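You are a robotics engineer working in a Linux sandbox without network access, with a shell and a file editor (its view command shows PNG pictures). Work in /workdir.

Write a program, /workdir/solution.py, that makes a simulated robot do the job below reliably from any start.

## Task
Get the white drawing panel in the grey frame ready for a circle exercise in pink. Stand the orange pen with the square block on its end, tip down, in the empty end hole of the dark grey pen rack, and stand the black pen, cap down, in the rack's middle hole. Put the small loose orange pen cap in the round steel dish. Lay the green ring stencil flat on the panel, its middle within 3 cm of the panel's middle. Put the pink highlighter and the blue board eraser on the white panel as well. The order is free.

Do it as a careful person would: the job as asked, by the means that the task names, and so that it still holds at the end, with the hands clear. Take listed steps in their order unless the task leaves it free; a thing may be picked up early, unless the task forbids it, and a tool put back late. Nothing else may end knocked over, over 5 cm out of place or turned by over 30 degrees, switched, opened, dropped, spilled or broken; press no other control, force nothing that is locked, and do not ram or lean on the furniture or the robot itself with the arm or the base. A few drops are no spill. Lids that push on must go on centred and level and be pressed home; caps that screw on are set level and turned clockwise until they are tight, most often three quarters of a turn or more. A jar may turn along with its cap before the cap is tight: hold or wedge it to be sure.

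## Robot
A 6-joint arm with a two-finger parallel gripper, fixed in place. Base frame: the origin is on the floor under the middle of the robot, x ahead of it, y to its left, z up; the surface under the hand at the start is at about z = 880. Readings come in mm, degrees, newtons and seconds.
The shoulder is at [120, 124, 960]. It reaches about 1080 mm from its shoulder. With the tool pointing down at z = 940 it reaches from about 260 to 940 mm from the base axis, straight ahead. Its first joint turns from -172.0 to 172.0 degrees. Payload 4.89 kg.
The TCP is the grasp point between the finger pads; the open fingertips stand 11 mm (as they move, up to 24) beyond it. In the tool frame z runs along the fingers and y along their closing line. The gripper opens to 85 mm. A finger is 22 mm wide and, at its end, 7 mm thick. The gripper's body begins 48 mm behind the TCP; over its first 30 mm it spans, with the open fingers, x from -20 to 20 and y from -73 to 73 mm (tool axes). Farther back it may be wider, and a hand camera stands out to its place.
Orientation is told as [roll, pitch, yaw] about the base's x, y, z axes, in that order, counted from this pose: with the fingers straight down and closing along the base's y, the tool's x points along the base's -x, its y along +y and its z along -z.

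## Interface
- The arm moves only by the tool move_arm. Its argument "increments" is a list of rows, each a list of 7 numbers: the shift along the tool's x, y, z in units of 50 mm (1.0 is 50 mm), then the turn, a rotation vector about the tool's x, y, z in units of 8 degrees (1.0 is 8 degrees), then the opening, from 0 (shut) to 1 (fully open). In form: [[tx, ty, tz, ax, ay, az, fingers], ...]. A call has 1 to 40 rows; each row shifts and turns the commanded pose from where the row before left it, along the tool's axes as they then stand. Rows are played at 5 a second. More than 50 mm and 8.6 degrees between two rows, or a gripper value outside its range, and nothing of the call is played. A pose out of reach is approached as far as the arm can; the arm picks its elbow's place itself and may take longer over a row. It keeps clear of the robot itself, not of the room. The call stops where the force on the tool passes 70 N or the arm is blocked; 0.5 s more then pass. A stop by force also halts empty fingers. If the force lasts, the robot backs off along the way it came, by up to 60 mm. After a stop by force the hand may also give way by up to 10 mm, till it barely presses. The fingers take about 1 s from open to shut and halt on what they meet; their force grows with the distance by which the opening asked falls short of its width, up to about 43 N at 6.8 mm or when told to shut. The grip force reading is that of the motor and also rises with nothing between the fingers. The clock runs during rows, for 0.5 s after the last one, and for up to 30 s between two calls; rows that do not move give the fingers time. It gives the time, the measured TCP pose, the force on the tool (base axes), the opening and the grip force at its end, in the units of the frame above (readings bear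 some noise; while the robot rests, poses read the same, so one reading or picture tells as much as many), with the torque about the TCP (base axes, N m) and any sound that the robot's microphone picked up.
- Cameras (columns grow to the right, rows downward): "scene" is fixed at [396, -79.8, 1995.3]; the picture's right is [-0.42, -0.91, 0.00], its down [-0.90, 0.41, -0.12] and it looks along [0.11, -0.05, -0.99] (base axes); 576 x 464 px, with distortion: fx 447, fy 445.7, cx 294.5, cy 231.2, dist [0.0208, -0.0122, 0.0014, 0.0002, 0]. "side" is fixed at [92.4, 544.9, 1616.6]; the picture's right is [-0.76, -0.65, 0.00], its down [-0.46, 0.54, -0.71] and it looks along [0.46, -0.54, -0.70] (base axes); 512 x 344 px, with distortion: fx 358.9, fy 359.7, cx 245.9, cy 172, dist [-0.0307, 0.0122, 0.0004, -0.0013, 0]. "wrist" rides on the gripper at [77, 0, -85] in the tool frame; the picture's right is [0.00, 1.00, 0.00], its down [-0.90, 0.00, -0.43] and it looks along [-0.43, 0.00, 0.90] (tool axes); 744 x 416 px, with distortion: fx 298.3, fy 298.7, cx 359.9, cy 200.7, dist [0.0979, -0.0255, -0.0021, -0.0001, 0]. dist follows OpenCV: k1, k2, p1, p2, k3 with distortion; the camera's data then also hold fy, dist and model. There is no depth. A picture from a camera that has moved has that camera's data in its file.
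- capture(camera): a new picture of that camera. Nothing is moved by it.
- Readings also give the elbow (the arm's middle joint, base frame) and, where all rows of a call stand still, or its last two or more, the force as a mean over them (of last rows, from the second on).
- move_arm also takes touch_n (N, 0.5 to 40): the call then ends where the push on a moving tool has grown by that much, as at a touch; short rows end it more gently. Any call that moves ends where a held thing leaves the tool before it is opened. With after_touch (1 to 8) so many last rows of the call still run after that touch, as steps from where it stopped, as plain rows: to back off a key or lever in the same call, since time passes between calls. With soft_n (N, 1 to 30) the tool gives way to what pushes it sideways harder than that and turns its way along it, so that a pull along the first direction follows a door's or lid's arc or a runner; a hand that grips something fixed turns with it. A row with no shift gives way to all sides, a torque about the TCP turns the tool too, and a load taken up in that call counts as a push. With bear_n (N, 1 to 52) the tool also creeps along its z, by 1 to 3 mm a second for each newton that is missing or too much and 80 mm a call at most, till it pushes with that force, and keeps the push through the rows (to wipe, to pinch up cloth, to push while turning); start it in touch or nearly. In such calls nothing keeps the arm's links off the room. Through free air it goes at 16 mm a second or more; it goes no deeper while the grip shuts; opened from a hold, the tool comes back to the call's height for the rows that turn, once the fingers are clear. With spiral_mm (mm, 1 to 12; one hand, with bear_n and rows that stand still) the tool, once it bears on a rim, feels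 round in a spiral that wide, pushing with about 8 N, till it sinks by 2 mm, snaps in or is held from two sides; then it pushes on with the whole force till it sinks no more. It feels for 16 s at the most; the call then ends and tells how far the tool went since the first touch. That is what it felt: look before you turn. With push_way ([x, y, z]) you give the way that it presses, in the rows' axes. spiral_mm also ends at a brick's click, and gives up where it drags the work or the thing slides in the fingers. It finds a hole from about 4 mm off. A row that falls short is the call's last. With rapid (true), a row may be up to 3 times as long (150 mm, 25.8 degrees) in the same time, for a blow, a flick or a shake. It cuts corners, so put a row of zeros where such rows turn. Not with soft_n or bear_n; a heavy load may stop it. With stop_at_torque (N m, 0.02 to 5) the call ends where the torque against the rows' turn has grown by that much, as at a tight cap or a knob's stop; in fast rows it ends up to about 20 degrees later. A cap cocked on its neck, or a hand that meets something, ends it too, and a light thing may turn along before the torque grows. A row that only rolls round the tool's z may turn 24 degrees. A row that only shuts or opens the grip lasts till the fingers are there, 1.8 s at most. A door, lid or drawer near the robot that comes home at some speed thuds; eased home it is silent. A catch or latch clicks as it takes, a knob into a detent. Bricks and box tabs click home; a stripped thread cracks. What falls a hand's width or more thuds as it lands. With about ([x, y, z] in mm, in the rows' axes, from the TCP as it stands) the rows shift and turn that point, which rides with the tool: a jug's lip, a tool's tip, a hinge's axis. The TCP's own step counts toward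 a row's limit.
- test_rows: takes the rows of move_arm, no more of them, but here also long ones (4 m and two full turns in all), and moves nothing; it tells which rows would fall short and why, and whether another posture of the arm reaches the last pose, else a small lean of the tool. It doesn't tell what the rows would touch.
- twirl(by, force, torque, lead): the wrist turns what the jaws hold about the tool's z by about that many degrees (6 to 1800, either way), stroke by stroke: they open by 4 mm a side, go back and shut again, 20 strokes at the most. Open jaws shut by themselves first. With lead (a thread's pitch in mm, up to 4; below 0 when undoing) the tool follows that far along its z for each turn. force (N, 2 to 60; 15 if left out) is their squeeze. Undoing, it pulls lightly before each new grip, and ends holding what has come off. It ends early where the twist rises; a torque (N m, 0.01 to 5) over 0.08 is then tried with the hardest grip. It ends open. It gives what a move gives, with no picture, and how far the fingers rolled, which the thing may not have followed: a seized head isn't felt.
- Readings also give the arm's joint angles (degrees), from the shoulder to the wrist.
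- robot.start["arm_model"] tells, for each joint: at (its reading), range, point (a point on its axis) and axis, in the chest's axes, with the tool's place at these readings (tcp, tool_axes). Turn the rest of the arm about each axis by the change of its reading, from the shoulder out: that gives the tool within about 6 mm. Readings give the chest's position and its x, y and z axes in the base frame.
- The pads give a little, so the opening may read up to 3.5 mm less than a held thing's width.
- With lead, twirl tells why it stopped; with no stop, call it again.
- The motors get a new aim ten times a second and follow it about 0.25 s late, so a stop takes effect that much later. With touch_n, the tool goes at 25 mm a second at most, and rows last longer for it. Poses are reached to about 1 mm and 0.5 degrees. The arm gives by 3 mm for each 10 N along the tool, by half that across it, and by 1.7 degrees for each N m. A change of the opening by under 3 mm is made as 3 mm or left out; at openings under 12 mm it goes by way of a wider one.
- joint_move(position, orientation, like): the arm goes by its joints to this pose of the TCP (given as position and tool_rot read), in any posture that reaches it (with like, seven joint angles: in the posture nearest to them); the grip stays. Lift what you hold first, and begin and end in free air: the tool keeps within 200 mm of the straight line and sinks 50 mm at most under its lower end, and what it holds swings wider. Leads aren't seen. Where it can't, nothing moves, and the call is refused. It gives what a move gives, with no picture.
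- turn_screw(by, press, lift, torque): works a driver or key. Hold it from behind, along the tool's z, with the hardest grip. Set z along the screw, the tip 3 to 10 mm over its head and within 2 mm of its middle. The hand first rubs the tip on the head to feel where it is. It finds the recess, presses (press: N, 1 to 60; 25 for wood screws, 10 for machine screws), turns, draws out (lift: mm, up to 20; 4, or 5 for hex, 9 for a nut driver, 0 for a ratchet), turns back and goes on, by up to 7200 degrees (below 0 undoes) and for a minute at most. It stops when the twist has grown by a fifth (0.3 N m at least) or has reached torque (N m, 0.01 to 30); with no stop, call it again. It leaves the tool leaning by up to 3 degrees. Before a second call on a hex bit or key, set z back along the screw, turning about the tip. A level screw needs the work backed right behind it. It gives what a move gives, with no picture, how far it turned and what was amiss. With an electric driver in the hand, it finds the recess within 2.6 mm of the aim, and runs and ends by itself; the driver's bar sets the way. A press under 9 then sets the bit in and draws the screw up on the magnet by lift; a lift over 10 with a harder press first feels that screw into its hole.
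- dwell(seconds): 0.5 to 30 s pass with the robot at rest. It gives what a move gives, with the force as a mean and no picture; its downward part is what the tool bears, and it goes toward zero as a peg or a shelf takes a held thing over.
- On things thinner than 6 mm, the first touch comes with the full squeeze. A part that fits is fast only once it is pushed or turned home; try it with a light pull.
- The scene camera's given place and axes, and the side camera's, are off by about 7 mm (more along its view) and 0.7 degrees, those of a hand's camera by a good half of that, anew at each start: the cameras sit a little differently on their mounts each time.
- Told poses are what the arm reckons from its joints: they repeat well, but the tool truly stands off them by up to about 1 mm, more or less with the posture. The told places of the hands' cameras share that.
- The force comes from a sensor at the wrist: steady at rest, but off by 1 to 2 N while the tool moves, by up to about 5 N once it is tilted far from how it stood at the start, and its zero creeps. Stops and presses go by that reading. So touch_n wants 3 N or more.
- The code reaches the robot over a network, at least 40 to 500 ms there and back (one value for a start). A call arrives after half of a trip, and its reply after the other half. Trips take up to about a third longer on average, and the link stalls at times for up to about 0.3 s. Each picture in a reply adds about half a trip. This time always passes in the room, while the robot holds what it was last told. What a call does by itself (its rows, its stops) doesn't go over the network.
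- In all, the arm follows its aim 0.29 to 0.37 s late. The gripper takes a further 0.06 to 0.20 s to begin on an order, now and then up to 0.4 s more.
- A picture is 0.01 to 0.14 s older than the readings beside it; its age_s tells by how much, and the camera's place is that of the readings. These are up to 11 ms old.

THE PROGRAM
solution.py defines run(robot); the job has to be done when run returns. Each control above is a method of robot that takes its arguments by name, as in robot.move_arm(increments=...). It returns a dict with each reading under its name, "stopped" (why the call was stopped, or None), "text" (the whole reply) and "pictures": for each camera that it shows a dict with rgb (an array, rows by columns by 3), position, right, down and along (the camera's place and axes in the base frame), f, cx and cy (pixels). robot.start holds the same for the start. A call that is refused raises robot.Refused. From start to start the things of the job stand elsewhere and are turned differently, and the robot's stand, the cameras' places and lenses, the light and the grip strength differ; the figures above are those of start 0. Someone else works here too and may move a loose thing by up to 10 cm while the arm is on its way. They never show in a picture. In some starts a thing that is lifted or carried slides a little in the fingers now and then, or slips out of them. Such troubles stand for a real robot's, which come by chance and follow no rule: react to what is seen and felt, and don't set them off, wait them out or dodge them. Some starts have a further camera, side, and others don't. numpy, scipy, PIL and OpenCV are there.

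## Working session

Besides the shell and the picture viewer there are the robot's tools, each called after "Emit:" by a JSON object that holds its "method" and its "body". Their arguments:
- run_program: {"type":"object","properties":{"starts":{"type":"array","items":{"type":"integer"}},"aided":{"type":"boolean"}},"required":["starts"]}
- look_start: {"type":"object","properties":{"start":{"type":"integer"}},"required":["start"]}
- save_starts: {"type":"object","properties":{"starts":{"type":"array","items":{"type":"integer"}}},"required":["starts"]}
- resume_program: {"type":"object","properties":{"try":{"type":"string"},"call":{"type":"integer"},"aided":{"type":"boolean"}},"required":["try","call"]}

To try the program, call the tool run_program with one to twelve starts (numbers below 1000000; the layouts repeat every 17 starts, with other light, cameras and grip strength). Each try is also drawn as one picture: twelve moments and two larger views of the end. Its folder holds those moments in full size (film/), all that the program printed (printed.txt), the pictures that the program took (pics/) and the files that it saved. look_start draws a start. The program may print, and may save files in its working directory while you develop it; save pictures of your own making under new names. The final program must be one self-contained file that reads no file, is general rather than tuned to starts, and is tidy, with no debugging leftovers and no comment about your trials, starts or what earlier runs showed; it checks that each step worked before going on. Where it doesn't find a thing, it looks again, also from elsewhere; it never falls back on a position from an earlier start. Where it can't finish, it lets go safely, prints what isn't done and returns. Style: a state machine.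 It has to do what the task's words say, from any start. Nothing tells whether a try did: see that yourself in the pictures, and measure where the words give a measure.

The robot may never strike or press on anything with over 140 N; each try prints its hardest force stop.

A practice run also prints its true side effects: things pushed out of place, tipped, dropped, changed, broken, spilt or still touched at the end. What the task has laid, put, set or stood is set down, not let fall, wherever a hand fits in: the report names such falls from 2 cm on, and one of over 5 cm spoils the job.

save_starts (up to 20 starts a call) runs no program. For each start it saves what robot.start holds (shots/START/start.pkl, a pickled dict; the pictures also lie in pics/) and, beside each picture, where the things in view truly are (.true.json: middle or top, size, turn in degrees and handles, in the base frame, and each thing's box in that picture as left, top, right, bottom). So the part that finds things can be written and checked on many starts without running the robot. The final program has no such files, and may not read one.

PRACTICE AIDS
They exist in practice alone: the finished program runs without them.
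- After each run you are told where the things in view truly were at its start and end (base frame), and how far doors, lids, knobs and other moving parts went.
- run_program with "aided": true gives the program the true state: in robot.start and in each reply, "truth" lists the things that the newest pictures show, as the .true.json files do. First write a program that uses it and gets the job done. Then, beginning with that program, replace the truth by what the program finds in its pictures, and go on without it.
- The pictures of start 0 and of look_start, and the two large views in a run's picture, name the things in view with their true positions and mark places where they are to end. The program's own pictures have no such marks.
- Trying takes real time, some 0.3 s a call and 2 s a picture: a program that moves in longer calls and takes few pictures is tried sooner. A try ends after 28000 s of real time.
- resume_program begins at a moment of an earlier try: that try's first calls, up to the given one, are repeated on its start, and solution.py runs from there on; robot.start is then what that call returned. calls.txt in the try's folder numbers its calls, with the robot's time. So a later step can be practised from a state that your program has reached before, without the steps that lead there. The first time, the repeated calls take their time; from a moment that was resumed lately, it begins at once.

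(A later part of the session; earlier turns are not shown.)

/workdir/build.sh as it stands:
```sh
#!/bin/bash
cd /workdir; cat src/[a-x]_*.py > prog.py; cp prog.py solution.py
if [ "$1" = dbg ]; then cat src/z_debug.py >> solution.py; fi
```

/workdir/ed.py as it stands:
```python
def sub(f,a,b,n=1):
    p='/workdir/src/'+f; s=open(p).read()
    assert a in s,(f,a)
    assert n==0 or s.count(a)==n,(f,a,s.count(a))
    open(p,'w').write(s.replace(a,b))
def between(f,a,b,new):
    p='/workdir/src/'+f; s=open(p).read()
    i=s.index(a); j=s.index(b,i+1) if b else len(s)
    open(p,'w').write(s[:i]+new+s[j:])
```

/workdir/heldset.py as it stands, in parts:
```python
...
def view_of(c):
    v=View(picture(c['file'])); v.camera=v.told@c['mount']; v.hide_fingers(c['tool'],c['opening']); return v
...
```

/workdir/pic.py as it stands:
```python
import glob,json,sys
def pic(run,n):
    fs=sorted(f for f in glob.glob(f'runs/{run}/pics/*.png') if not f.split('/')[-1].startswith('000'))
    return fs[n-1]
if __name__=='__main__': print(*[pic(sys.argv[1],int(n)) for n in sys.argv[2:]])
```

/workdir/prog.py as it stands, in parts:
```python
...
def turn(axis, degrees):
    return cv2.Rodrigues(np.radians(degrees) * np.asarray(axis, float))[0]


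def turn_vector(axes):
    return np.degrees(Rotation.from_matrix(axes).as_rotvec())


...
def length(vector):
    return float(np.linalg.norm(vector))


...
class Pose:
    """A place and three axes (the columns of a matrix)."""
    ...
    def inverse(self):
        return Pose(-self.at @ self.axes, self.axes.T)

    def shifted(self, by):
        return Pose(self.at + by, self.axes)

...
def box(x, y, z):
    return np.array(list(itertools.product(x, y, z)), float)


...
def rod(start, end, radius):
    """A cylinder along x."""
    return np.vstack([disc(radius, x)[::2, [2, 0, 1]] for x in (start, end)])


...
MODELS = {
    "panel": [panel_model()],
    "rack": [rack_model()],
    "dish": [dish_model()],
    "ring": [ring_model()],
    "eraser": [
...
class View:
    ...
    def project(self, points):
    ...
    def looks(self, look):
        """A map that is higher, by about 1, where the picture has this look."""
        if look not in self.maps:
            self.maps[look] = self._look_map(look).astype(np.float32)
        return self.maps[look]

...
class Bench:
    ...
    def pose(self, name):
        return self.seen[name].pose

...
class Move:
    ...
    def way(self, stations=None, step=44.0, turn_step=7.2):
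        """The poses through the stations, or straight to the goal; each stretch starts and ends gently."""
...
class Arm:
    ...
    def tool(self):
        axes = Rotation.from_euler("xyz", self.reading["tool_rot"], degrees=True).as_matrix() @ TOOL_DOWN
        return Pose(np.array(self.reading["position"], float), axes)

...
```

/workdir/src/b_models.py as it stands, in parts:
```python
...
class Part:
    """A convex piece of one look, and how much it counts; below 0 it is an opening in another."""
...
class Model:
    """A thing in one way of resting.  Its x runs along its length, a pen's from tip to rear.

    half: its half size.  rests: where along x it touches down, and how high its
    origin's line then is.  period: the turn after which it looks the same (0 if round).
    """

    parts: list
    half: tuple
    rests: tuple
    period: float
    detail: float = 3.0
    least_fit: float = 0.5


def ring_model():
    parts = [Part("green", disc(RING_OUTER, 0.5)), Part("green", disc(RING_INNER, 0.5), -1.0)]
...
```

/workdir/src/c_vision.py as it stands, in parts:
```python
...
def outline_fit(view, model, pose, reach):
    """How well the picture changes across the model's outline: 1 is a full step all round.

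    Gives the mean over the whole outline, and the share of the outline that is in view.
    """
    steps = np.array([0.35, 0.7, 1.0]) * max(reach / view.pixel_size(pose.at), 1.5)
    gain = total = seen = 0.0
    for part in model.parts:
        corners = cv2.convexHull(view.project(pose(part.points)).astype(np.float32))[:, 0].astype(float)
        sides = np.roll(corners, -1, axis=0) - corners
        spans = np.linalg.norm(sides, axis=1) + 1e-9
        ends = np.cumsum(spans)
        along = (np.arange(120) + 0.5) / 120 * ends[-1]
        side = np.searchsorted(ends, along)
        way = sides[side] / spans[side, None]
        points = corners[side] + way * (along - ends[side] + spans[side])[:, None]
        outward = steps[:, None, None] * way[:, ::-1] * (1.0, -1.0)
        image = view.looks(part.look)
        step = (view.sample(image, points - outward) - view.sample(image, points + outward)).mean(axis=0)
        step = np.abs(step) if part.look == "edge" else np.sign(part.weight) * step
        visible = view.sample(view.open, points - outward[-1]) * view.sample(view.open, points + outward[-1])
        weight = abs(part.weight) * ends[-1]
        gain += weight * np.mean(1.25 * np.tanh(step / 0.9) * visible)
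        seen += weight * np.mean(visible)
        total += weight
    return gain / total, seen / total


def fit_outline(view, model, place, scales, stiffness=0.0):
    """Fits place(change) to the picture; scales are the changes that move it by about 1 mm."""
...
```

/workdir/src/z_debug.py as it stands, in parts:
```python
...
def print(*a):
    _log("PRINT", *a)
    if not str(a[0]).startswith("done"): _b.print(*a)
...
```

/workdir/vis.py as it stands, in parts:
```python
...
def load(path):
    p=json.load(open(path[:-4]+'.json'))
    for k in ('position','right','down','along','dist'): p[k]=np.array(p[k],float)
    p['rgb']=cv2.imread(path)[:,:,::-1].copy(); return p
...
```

```bash
cd /workdir && export OMP_NUM_THREADS=1 OPENBLAS_NUM_THREADS=1 && cat > t_h.py <<'E'
from heldset import *
D=pickle.load(open('held.pkl','rb'))
ims=[]
for c in D:
    if c['k']: continue
    v=view_of(c); nom=c['tool']@c['nominal']; off=c['true']-nom((4,0,0) if c['name']=='black pen' else (0,0,0))
    p=nom.shifted(off); im=v.rgb.astype(np.uint8)[...,::-1]
    u0=int(v.project(p.at)[0])-36
    big=cv2.resize(im[50:416,u0:u0+72],None,fx=2.4,fy=2.4,interpolation=cv2.INTER_CUBIC)
    m=MODELS[c['name']][0]
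    for x in ([-72.5,-49.5,49,67.5,72.5] if c['name']=='black pen' else [-68.5,-60,-49.5,43.5,68.5]):
        for q in v.project(p(rod(x,x,5.6 if x>-55 or c['name']=='black pen' else 0.5))):
            cv2.circle(big,(int((q[0]-u0+.5)*2.4),int((q[1]-50+.5)*2.4)),1,(0,255,0),-1)
    ims.append((c['name'],big))
ims.sort(key=lambda t:t[0])
a=[i for n,i in ims if n=='black pen'][:5]+[i for n,i in ims if n!='black pen'][:5]
cv2.imwrite('v/m1.png',np.hstack(a))
E
python t_h.py
```

```text
(no output)
```

View /workdir/v/m1.png

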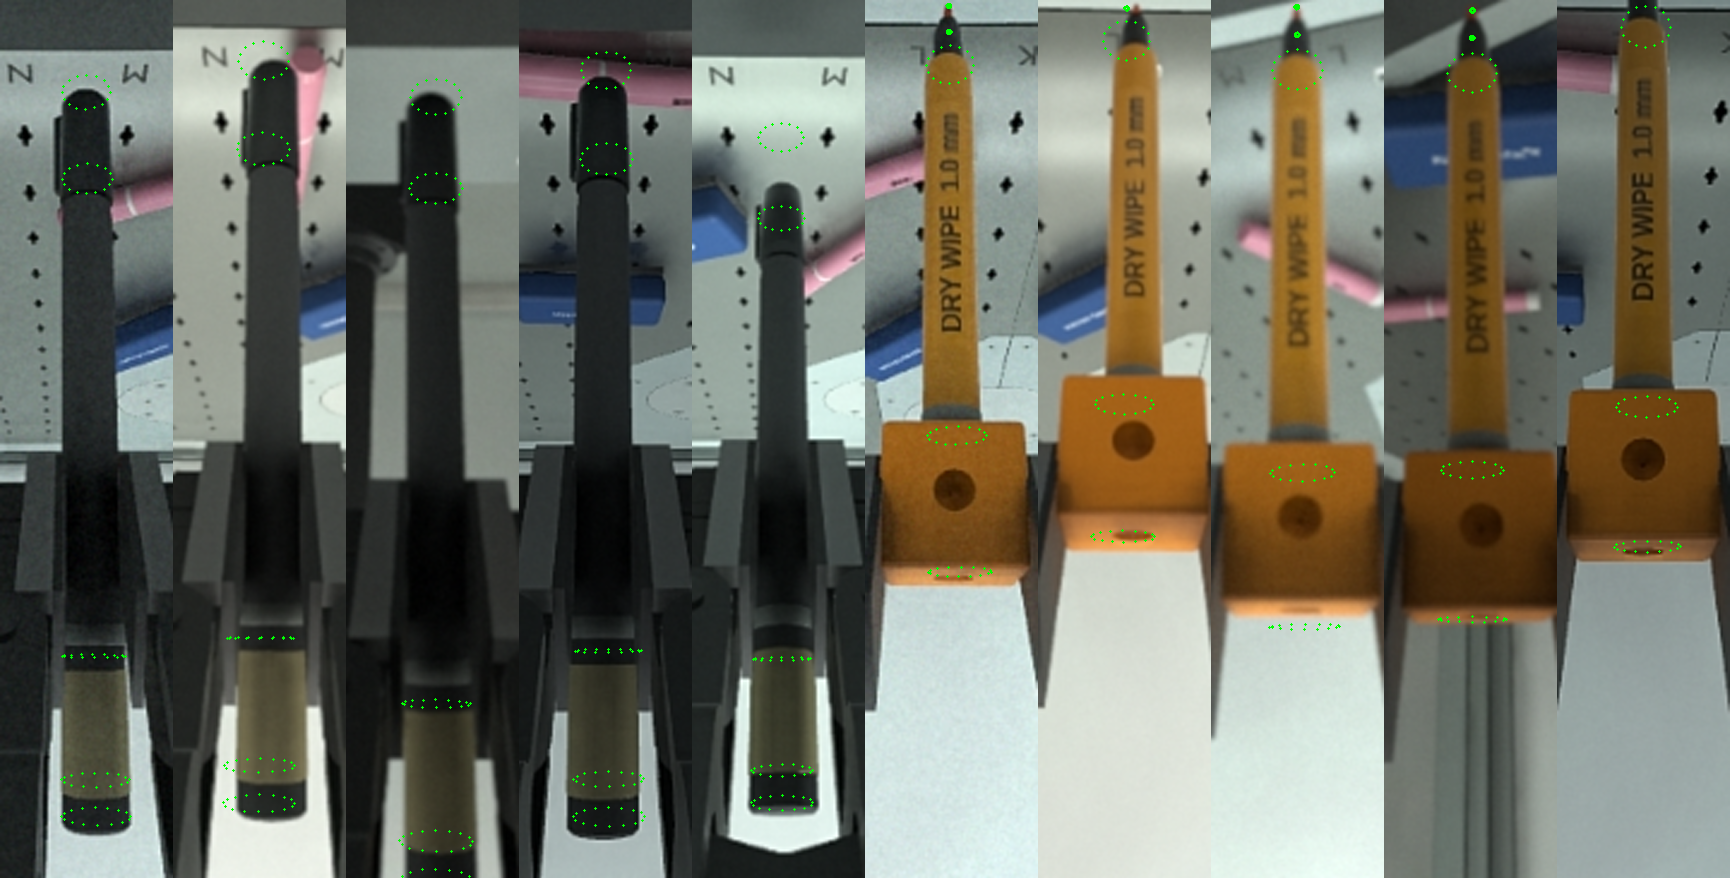

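```bash
cd /workdir && export OMP_NUM_THREADS=1 OPENBLAS_NUM_THREADS=1 && python - <<'E'
from ed import *
sub('b_models.py','''    origin's line then is.  period: the turn after which it looks the same (0 if round).
''','''    origin's line then is.  period: the turn after which it looks the same (0 if round).
    ends: how much more the outline counts at the thing's two ends.
''')
sub('b_models.py','''    least_fit: float = 0.5

''','''    least_fit: float = 0.5
    ends: float = 0.0

''')
sub('c_vision.py','''    gain = total = seen = 0.0
''','''    lengthwise = view.project(pose(X)) - view.project(pose.at)
    lengthwise /= length(lengthwise) + 1e-9
    gain = total = seen = 0.0
''')
sub('c_vision.py','''        outward = steps[:, None, None] * way[:, ::-1] * (1.0, -1.0)
''','''        normals = way[:, ::-1] * (1.0, -1.0)
        outward = steps[:, None, None] * normals
''')
sub('c_vision.py','''        weight = abs(part.weight) * ends[-1]
        gain += weight * np.mean(1.25 * np.tanh(step / 0.9) * visible)
        seen += weight * np.mean(visible)
        total += weight
''','''        weights = abs(part.weight) * reached[-1] * (1 + model.ends * (normals @ lengthwise) ** 2)
        gain += weights @ (1.25 * np.tanh(step / 0.9) * visible)
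        seen += weights @ visible
        total += weights.sum()
''')
sub('c_vision.py','''        ends = np.cumsum(spans)
        along = (np.arange(120) + 0.5) / 120 * ends[-1]
        side = np.searchsorted(ends, along)
''','''        reached = np.cumsum(spans)
        along = (np.arange(160) + 0.5) / 160 * reached[-1]
        side = np.searchsorted(reached, along)
''')
sub('c_vision.py','(along - ends[side] + spans[side])','(along - reached[side] + spans[side])')
E
./build.sh dbg; cat > t_h.py <<'E'
from heldset import *
import time,sys
np.set_printoptions(precision=1,suppress=True,linewidth=200)
D=pickle.load(open('held.pkl','rb'))
def mk(tipx=-71.5,b0=50,b1=68.5,o0=-49.5,ends=6):
    return {"black pen":Model([Part("slim",np.vstack([rod(tipx+4,-8,5.6),rod(tipx,tipx,3.0)])),Part("beige",rod(b0,b1,5.6))],(72.5,5.6,5.6),(),360,detail=1.6,ends=ends),
     "orange pen":Model([Part("orange",rod(o0,39.5,5.6)),Part("orange",box((43.5,68.5),(-12.5,12.5),(-12.5,12.5)),0.5)],(68.5,12.5,12.5),(),360,detail=1.6,ends=ends)}
def fit(view,model,tool,held,stiff):
    pinch=held.inverse()((0,0,15.0))[0]*X
    def place(change):
        return tool@held@Pose(pinch+change[:3],turn(Y,change[3]))@Pose(-pinch,np.eye(3))
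    starts=sorted(((s,0,0,p) for s in range(-20,21,4) for p in range(-48,25,6)),key=lambda c:-outline_fit(view,model,place(np.array(c,float)),5.0)[0])
    best=None
    for st in starts[:3]:
        f=fit_outline(view,model,lambda c:place(c+st),(1.0,0.5,0.7,1.5),stiffness=stiff)
        if best is None or f.fit>best.fit: best=f
    return best
if __name__=='__main__':
  M=mk(); stiff=float(sys.argv[1])
  for c in D:
    if c['k']>2: continue
    v=view_of(c); v.open[:]=1; t=time.time(); f=fit(v,M[c['name']],c['tool'],c['nominal'],stiff); nom=c['tool']@c['nominal']
    cen=f.pose((4,0,0) if c['name']=='black pen' else (0,0,0)); rel=nom.inverse()@f.pose
    print(c['run'],c['name'][:3],c['k'],f'{f.fit:.2f}','err',nom.axes.T@(c['true']-cen),'pivot',turn_vector(rel.axes)[1].round(1),'true off',(nom.inverse()(c['true'])-(4*X if c['name']=='black pen' else 0))[[0,2]],f'{time.time()-t:.1f}s')
E
python t_h.py 1e-4 | sort -k2,2 -s
```

```text
013_start1 bla 0 0.79 err [-1.5  0.2  1. ] pivot 2.3 true off [-0.5  0.6] 1.6s
013_start3 bla 0 0.82 err [-0.7 -1.9 -0.3] pivot -0.3 true off [-2.   0.2] 1.2s
013_start3 bla 1 0.81 err [-0.3 -1.8 -0.8] pivot -0.6 true off [-2.  0.] 1.6s
013_start7 bla 0 0.71 err [-0.4  0.   1.6] pivot 1.9 true off [-0.4  0.2] 1.3s
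017_start14 bla 0 0.81 err [-0.9  1.   0.6] pivot -1.7 true off [-1.5 -1.1] 2.1s
017_start4 bla 0 0.83 err [ 1.2 -0.2  1.7] pivot -13.8 true off [ 2.4 -9.3] 1.7s
017_start4 bla 1 0.83 err [ 1.2 -0.3  2. ] pivot -13.9 true off [ 2.4 -9.3] 1.6s
017_start4 bla 2 0.83 err [ 1.4 -0.1  2.2] pivot -13.8 true off [ 2.7 -9.1] 1.9s
017_start4 bla 0 0.82 err [-0.1 -0.  -0.2] pivot 1.2 true off [0.5 0.4] 1.3s
017_start5 bla 0 0.76 err [-0.9  0.   2.5] pivot 2.8 true off [-0.  -0.1] 1.4s
017_start5 bla 1 0.73 err [-0.8  0.5  2.8] pivot 3.0 true off [-0.2 -0.1] 1.3s
017_start6 bla 0 0.81 err [2.7 1.1 4.4] pivot 2.4 true off [ 2.7 -0.3] 1.4s
017_start6 bla 1 0.82 err [2.5 0.6 4.4] pivot 2.3 true off [ 2.5 -0.1] 1.3s
017_start8 bla 0 0.83 err [3.2 1.7 3.2] pivot 2.0 true off [ 2.4 -0.3] 1.8s
017_start9 bla 0 0.80 err [-0.5  1.6  1.4] pivot 1.9 true off [-0.2  0.1] 1.2s
013_start1 ora 0 0.74 err [-0.4  0.8  2.1] pivot 0.5 true off [-0.7 -0.1] 1.5s
013_start3 ora 0 0.79 err [ 0.7 -1.9  4. ] pivot -3.4 true off [-5.9 -5.6] 1.4s
013_start3 ora 1 0.79 err [ 0.9 -2.3  4.3] pivot -3.3 true off [-6.  -5.7] 1.2s
013_start6 ora 0 0.65 err [ 5.1  0.5 -6. ] pivot 14.6 true off [ 2.  -0.6] 1.7s
013_start7 ora 0 0.68 err [ 2.5 -1.  -8.5] pivot 14.3 true off [0.5 0.1] 1.2s
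017_start14 ora 0 0.73 err [0.5 0.8 4. ] pivot 0.7 true off [-4.4  0.3] 2.1s
017_start5 ora 0 0.72 err [ 2.4  0.1 -6.2] pivot 12.6 true off [-1.1  0.5] 1.1s
017_start6 ora 0 0.64 err [ 4.7  0.3 -7.3] pivot 15.0 true off [1.7 0. ] 1.3s
017_start8 ora 0 0.67 err [ 5.8  2.4 -6.8] pivot 15.3 true off [ 3.1 -0.4] 1.2s
017_start9 ora 0 0.74 err [0.9 1.  3.7] pivot -13.4 true off [  0.6 -20.1] 1.4s
017_start9 ora 1 0.74 err [0.5 1.  3.7] pivot -13.4 true off [  0.2 -20.1] 1.4s
017_start9 ora 2 0.75 err [0.4 1.1 4.3] pivot -13.3 true off [  0.3 -19.4] 1.1s
017_start9 ora 0 0.58 err [ 0.9  1.3 -5.8] pivot -8.8 true off [  0.9 -23.2] 1.5s
017_start9 ora 1 0.74 err [0.3 0.8 3.4] pivot -14.6 true off [  0.7 -23.7] 1.6s
017_start9 ora 2 0.74 err [0.1 0.9 3.3] pivot -14.7 true off [  0.6 -23.3] 1.5s
```

```bash
cd /workdir && export OMP_NUM_THREADS=1 OPENBLAS_NUM_THREADS=1 && python - <<'E'
s=open('t_h.py').read()
a=s.index('def fit('); b=s.index("if __name__")
s=s[:a]+'''def fit(view,model,tool,held,stiff):
    pinch=held.inverse()((0,0,15.0))[0]*X
    def place(change):
        slide,aside,pivot,skew=change
        return tool@held@Pose(pinch+aside*Y,turn(Z,skew)@turn(Y,pivot))@Pose(slide*X-pinch,np.eye(3))
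    starts=sorted(((s,0,p,0) for s in range(-20,21,4) for p in range(-48,19,6)),key=lambda c:-outline_fit(view,model,place(np.array(c,float)),5.0)[0])
    best=None
    for st in starts[:3]:
        f=fit_outline(view,model,lambda c:place(c+st),(1.0,0.5,1.5,0.3),stiffness=stiff)
        if best is None or f.fit>best.fit: best=f
    return best
'''+s[b:]
open('t_h.py','w').write(s)
E
python t_h.py 1e-4 | sort -k2,2 -s | awk '$3==0||/start[49]/'
```

```text
013_start1 bla 0 0.80 err [-1.3  0.2  0.1] pivot 1.4 true off [-0.5  0.6] 1.3s
013_start3 bla 0 0.82 err [-0.9 -1.9  0.2] pivot 0.2 true off [-2.   0.2] 1.0s
013_start7 bla 0 0.77 err [0.1 0.3 0. ] pivot 0.3 true off [-0.4  0.2] 1.0s
017_start14 bla 0 0.81 err [-0.7  1.  -0.2] pivot -2.4 true off [-1.5 -1.1] 1.1s
017_start4 bla 0 0.70 err [ 1.4 -0.1 -3.2] pivot -16.3 true off [ 2.4 -9.3] 1.3s
017_start4 bla 1 0.69 err [ 2.4 -0.3 -5.8] pivot -9.2 true off [ 2.4 -9.3] 1.0s
017_start4 bla 2 0.68 err [ 1.7 -0.1 -3. ] pivot -16.4 true off [ 2.7 -9.1] 1.0s
017_start4 bla 0 0.82 err [-0.1 -0.  -0.1] pivot 1.3 true off [0.5 0.4] 1.1s
017_start5 bla 0 0.75 err [ 0.4 -0.1 -0. ] pivot -0.3 true off [-0.  -0.1] 1.2s
017_start6 bla 0 0.76 err [4.2 1.1 0.6] pivot -2.0 true off [ 2.7 -0.3] 1.0s
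017_start8 bla 0 0.80 err [4.3 1.8 0.2] pivot -1.3 true off [ 2.4 -0.3] 1.2s
017_start9 bla 0 0.80 err [-0.   1.6  0. ] pivot 0.1 true off [-0.2  0.1] 1.1s
013_start1 ora 0 0.66 err [-1.   0.8  0.2] pivot -0.3 true off [-0.7 -0.1] 0.9s
013_start3 ora 0 0.59 err [-1.4 -1.9 -0.1] pivot -4.9 true off [-5.9 -5.6] 0.9s
013_start6 ora 0 0.60 err [6.6 0.3 3.9] pivot -4.0 true off [ 2.  -0.6] 1.0s
013_start7 ora 0 0.62 err [  1.2  -0.5 -12.2] pivot 11.6 true off [0.5 0.1] 0.9s
017_start14 ora 0 0.69 err [4.7 0.8 4.2] pivot -3.3 true off [-4.4  0.3] 1.1s
017_start5 ora 0 0.62 err [4.  0.1 3.8] pivot -2.9 true off [-1.1  0.5] 1.2s
017_start6 ora 0 0.60 err [6.8 0.3 4.6] pivot -4.1 true off [1.7 0. ] 1.1s
017_start8 ora 0 0.63 err [7.5 2.3 3.6] pivot -3.6 true off [ 3.1 -0.4] 1.2s
017_start9 ora 0 0.47 err [ -0.1   0.7 -15.6] pivot -4.5 true off [  0.6 -20.1] 0.9s
017_start9 ora 1 0.54 err [-0.8  0.8 -1.7] pivot -17.5 true off [  0.2 -20.1] 1.0s
017_start9 ora 2 0.54 err [-0.9  0.9 -1.2] pivot -17.5 true off [  0.3 -19.4] 0.9s
017_start9 ora 0 0.52 err [-0.8  1.2 -3. ] pivot -19.4 true off [  0.9 -23.2] 1.1s
017_start9 ora 1 0.51 err [-1.   0.7 -3.4] pivot -19.6 true off [  0.7 -23.7] 0.9s
017_start9 ora 2 0.52 err [-1.1  0.7 -3.3] pivot -19.2 true off [  0.6 -23.3] 1.4s
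```

```bash
cd /workdir && export OMP_NUM_THREADS=1 OPENBLAS_NUM_THREADS=1 && cat > t_h2.py <<'E'
from t_h import *
M=mk(); ims=[]
for c in D:
    if c['k'] or c['name']!='orange pen' or c['run'][-1] not in '1758': continue
    v=view_of(c); nom=c['tool']@c['nominal']; p=nom.shifted(c['true']-nom.at)
    u0=int(v.project(p.at)[0])-45
    for im in (v.rgb.astype(np.uint8)[...,::-1], cv2.cvtColor((v.looks('orange')*255).astype(np.uint8),cv2.COLOR_GRAY2BGR)):
        big=cv2.resize(im[30:340,u0:u0+90],None,fx=2.4,fy=2.4,interpolation=cv2.INTER_CUBIC)
        for part in M['orange pen'].parts:
            q=(v.project(p(part.points))-(u0-.5,30-.5))*2.4
            cv2.polylines(big,[cv2.convexHull(q.astype(np.int32))],True,(0,255,0),1)
        ims.append(big)
cv2.imwrite('v/m1.png',np.hstack(ims))
E
python t_h2.py
```

```text
(no output)
```

View /workdir/v/m1.png

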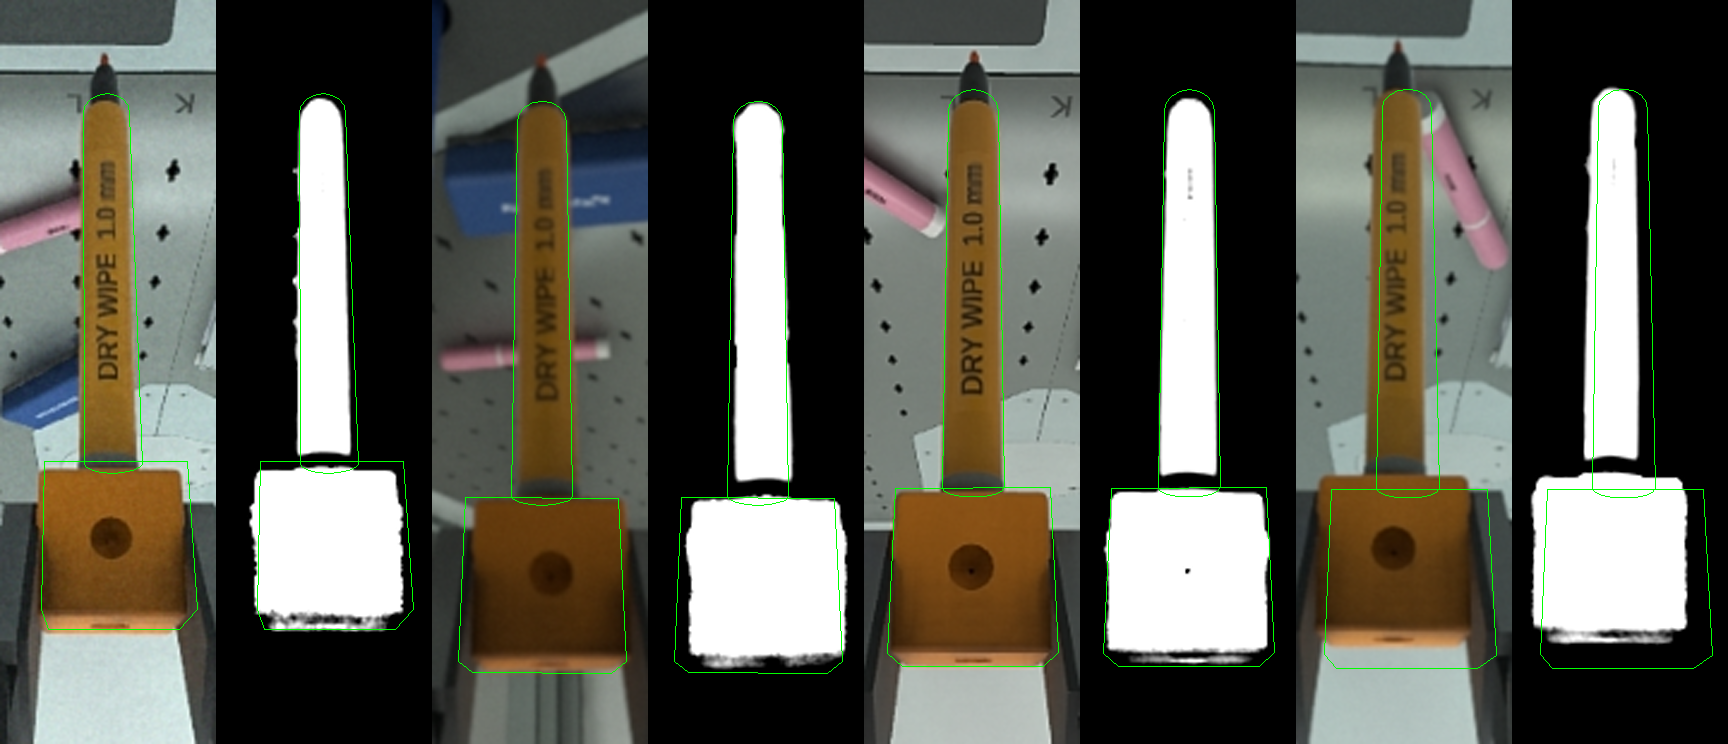

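```bash
cd /workdir && export OMP_NUM_THREADS=1 OPENBLAS_NUM_THREADS=1 && python - <<'E'
s=open('t_h.py').read()
a=s.index('def mk('); b=s.index("def fit(")
s=s[:a]+'''def mk(tipx=-71.5,b0=50,b1=68.5,o0=-49.0,ends=8):
    return {"black pen":Model([Part("slim",np.vstack([rod(tipx+4,-8,5.6),rod(tipx,tipx,3.0)])),Part("beige",box((b0,b1),(-5.6,5.6),(4.0,)),0.7)],(72.5,5.6,5.6),(),360,detail=1.6,ends=ends),
     "orange pen":Model([Part("orange",np.vstack([rod(o0,o0,5.0),box((38.0,),(-5.2,5.2),(4.0,))])),Part("orange",box((44,68),(-12,12),(12.5,)),0.3)],(68.5,12.5,12.5),(),360,detail=1.6,ends=ends)}
'''+s[b:]
s=s.replace("range(-20,21,4) for p in range(-48,19,6))","range(-18,19,3) for p in range(-45,16,3))").replace("float)),5.0)","float)),3.5)")
open('t_h.py','w').write(s)
E
python t_h.py 1e-4 | sort -k2,2 -s | awk '$3==0||/start[49]/'
```

```text
013_start1 bla 0 0.75 err [-0.9  0.3  0.2] pivot 1.2 true off [-0.5  0.6] 1.3s
013_start3 bla 0 0.75 err [-0.7 -1.9  0.2] pivot 0.0 true off [-2.   0.2] 1.5s
013_start7 bla 0 0.74 err [0.5 0.3 0.1] pivot 0.1 true off [-0.4  0.2] 1.2s
017_start14 bla 0 0.75 err [-0.7  0.9 -0.2] pivot -2.4 true off [-1.5 -1.1] 1.1s
017_start4 bla 0 0.75 err [ 0.9 -0.1 -3.3] pivot -16.5 true off [ 2.4 -9.3] 1.2s
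017_start4 bla 1 0.76 err [ 0.8 -0.3 -3.2] pivot -16.7 true off [ 2.4 -9.3] 1.1s
017_start4 bla 2 0.76 err [ 1.1 -0.1 -3.1] pivot -16.7 true off [ 2.7 -9.1] 1.4s
017_start4 bla 0 0.76 err [ 0.  -0.1 -0.1] pivot 1.2 true off [0.5 0.4] 1.3s
017_start5 bla 0 0.75 err [ 0.6 -0.2  0. ] pivot -0.4 true off [-0.  -0.1] 1.3s
017_start6 bla 0 0.73 err [4.4 1.1 0.6] pivot -2.1 true off [ 2.7 -0.3] 1.2s
017_start8 bla 0 0.77 err [4.3 1.7 0.2] pivot -1.3 true off [ 2.4 -0.3] 1.3s
017_start9 bla 0 0.77 err [0.2 1.6 0.1] pivot 0.1 true off [-0.2  0.1] 1.2s
013_start1 ora 0 0.93 err [-1.   0.9 -0.4] pivot 0.3 true off [-0.7 -0.1] 1.9s
013_start3 ora 0 0.85 err [-1.2 -1.9 -0.5] pivot -4.5 true off [-5.9 -5.6] 1.1s
013_start6 ora 0 0.87 err [1.8 0.4 0.7] pivot -1.2 true off [ 2.  -0.6] 1.2s
013_start7 ora 0 0.93 err [ 0.3 -0.7 -0.1] pivot 0.1 true off [0.5 0.1] 1.1s
017_start14 ora 0 0.96 err [-0.9  0.8  0.5] pivot -0.2 true off [-4.4  0.3] 1.1s
017_start5 ora 0 0.95 err [0.  0.1 1. ] pivot -0.5 true off [-1.1  0.5] 1.7s
017_start6 ora 0 0.88 err [2.1 0.4 1.4] pivot -1.3 true off [1.7 0. ] 1.4s
017_start8 ora 0 0.90 err [2.7 2.3 0.6] pivot -1.0 true off [ 3.1 -0.4] 1.3s
017_start9 ora 0 0.58 err [-2.2  0.8 -4.1] pivot -16.0 true off [  0.6 -20.1] 1.2s
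017_start9 ora 1 0.56 err [-2.5  0.7 -4. ] pivot -15.9 true off [  0.2 -20.1] 1.4s
017_start9 ora 2 0.57 err [-2.6  0.9 -3.4] pivot -15.9 true off [  0.3 -19.4] 1.3s
017_start9 ora 0 0.50 err [ -9.1   1.2 -10. ] pivot -15.1 true off [  0.9 -23.2] 1.4s
017_start9 ora 1 0.50 err [ -9.4   0.7 -10.5] pivot -15.2 true off [  0.7 -23.7] 1.3s
017_start9 ora 2 0.50 err [ -9.4   0.7 -10.2] pivot -15.0 true off [  0.6 -23.3] 1.1s
```

```bash
cd /workdir && export OMP_NUM_THREADS=1 OPENBLAS_NUM_THREADS=1 && python - <<'E'
s=open('t_h.py').read()
a=s.index('def fit('); b=s.index("if __name__")
s=s[:a]+'''def fit(view,model,tool,held,stiff):
    pinch=held.inverse()((0,0,15.0))[0]*X
    def place(change):
        slide,aside,sag,pivot,skew=change
        return tool@held@Pose(pinch+(0,aside,sag),turn(Z,skew)@turn(Y,pivot))@Pose(slide*X-pinch,np.eye(3))
    starts=sorted(((s,0,p/5 if p<0 else 0,p,0) for s in range(-18,19,3) for p in range(-45,16,3)),key=lambda c:-outline_fit(view,model,place(np.array(c,float)),3.5)[0])
    best=None
    for st in starts[:3]:
        f=fit_outline(view,model,lambda c:place(c+st),(1.0,0.5,float(sys.argv[2]),1.5,0.3),stiffness=stiff)
        if best is None or f.fit>best.fit: best=f
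    return best
'''+s[b:]
open('t_h.py','w').write(s)
E
(python t_h.py 1e-4 0.01 > o1.txt & python t_h.py 3e-4 0.3 > o2.txt; wait); paste <(cut -d' ' -f1-4 o1.txt) <(sed 's/.*err//;s/true off.*//' o1.txt) <(cut -d' ' -f4 o2.txt) <(sed 's/.*err//;s/true off.*//' o2.txt) | sort -k2,2 -s | awk '$3==0||/start[49]/'
```

```text
013_start1 bla 0 0.75	 [-0.9  0.3  0.2] pivot 1.1 	0.75	 [-0.9  0.2  0.1] pivot 1.0 
013_start3 bla 0 0.75	 [-0.7 -1.9  0.2] pivot 0.0 	0.76	 [-0.6 -1.9 -0.1] pivot -0.2 
013_start7 bla 0 0.74	 [0.5 0.3 0.1] pivot 0.1 	0.74	 [ 0.5  0.4 -0.1] pivot -0.1 
017_start14 bla 0 0.76	 [-0.9  1.   0.7] pivot -1.6 	0.76	 [-0.9  1.   0.6] pivot -1.7 
017_start4 bla 0 0.77	 [ 0.9 -0.1 -1.3] pivot -15.4 	0.77	 [ 0.9 -0.1 -1.2] pivot -15.4 
017_start4 bla 1 0.77	 [ 0.9 -0.3 -0.7] pivot -15.3 	0.77	 [ 0.9 -0.3 -0.7] pivot -15.3 
017_start4 bla 2 0.77	 [ 1.1 -0.1 -0.6] pivot -15.3 	0.77	 [ 1.1 -0.1 -0.9] pivot -15.4 
017_start4 bla 0 0.76	 [ 0.  -0.1 -0.1] pivot 1.2 	0.76	 [ 0.1 -0.1 -0.4] pivot 0.9 
017_start5 bla 0 0.72	 [-0.1 -0.1  2.2] pivot 1.7 	0.66	 [ 0.5 -0.3 -4. ] pivot 5.3 
017_start6 bla 0 0.74	 [3.6 1.  3.2] pivot 0.4 	0.75	 [4.1 1.1 1.6] pivot -1.1 
017_start8 bla 0 0.77	 [4.3 1.8 0.7] pivot -1.0 	0.77	 [4.3 1.8 0.8] pivot -1.0 
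017_start9 bla 0 0.77	 [0.1 1.5 0. ] pivot 0.1 	0.77	 [0.1 1.6 0.1] pivot 0.1 
013_start1 ora 0 0.93	 [-1.   0.9 -0.4] pivot 0.3 	0.93	 [-1.1  0.9 -0.6] pivot 0.1 
013_start3 ora 0 0.85	 [-1.2 -1.9 -0.5] pivot -4.5 	0.85	 [-1.2 -1.9 -0.6] pivot -4.5 
013_start6 ora 0 0.88	 [2.1 0.4 1.1] pivot -1.0 	0.88	 [2.3 0.4 1.6] pivot -0.7 
013_start7 ora 0 0.93	 [ 0.3 -0.7 -0.1] pivot 0.1 	0.93	 [ 0.5 -0.7  0.3] pivot 0.2 
017_start14 ora 0 0.96	 [-0.9  0.8  0.5] pivot -0.2 	0.96	 [-1.2  0.8  0.1] pivot -0.4 
017_start5 ora 0 0.95	 [0.  0.1 1. ] pivot -0.5 	0.95	 [0.  0.1 1.1] pivot -0.5 
017_start6 ora 0 0.88	 [2.3 0.4 1.8] pivot -1.1 	0.88	 [2.4 0.4 1.9] pivot -0.9 
017_start8 ora 0 0.90	 [2.9 2.3 0.9] pivot -0.7 	0.91	 [3.1 2.3 1.2] pivot -0.4 
017_start9 ora 0 0.60	 [-0.8  0.9 -1.4] pivot -14.7 	0.60	 [-0.8  0.9 -1.5] pivot -14.7 
017_start9 ora 1 0.58	 [-1.1  0.7 -1.5] pivot -14.5 	0.58	 [-1.   0.7 -1.4] pivot -14.5 
017_start9 ora 2 0.59	 [-1.5  0.9 -1.4] pivot -14.7 	0.59	 [-1.5  0.9 -1.5] pivot -14.7 
017_start9 ora 0 0.52	 [-8.2  1.3 -7.8] pivot -13.9 	0.53	 [-1.4  1.3 -2.2] pivot -16.2 
017_start9 ora 1 0.55	 [-2.2  0.8 -3.4] pivot -16.6 	0.56	 [-1.7  0.8 -2.6] pivot -16.2 
017_start9 ora 2 0.54	 [-2.1  0.9 -3. ] pivot -16.5 	0.55	 [-1.7  0.8 -2.1] pivot -16.1 
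```

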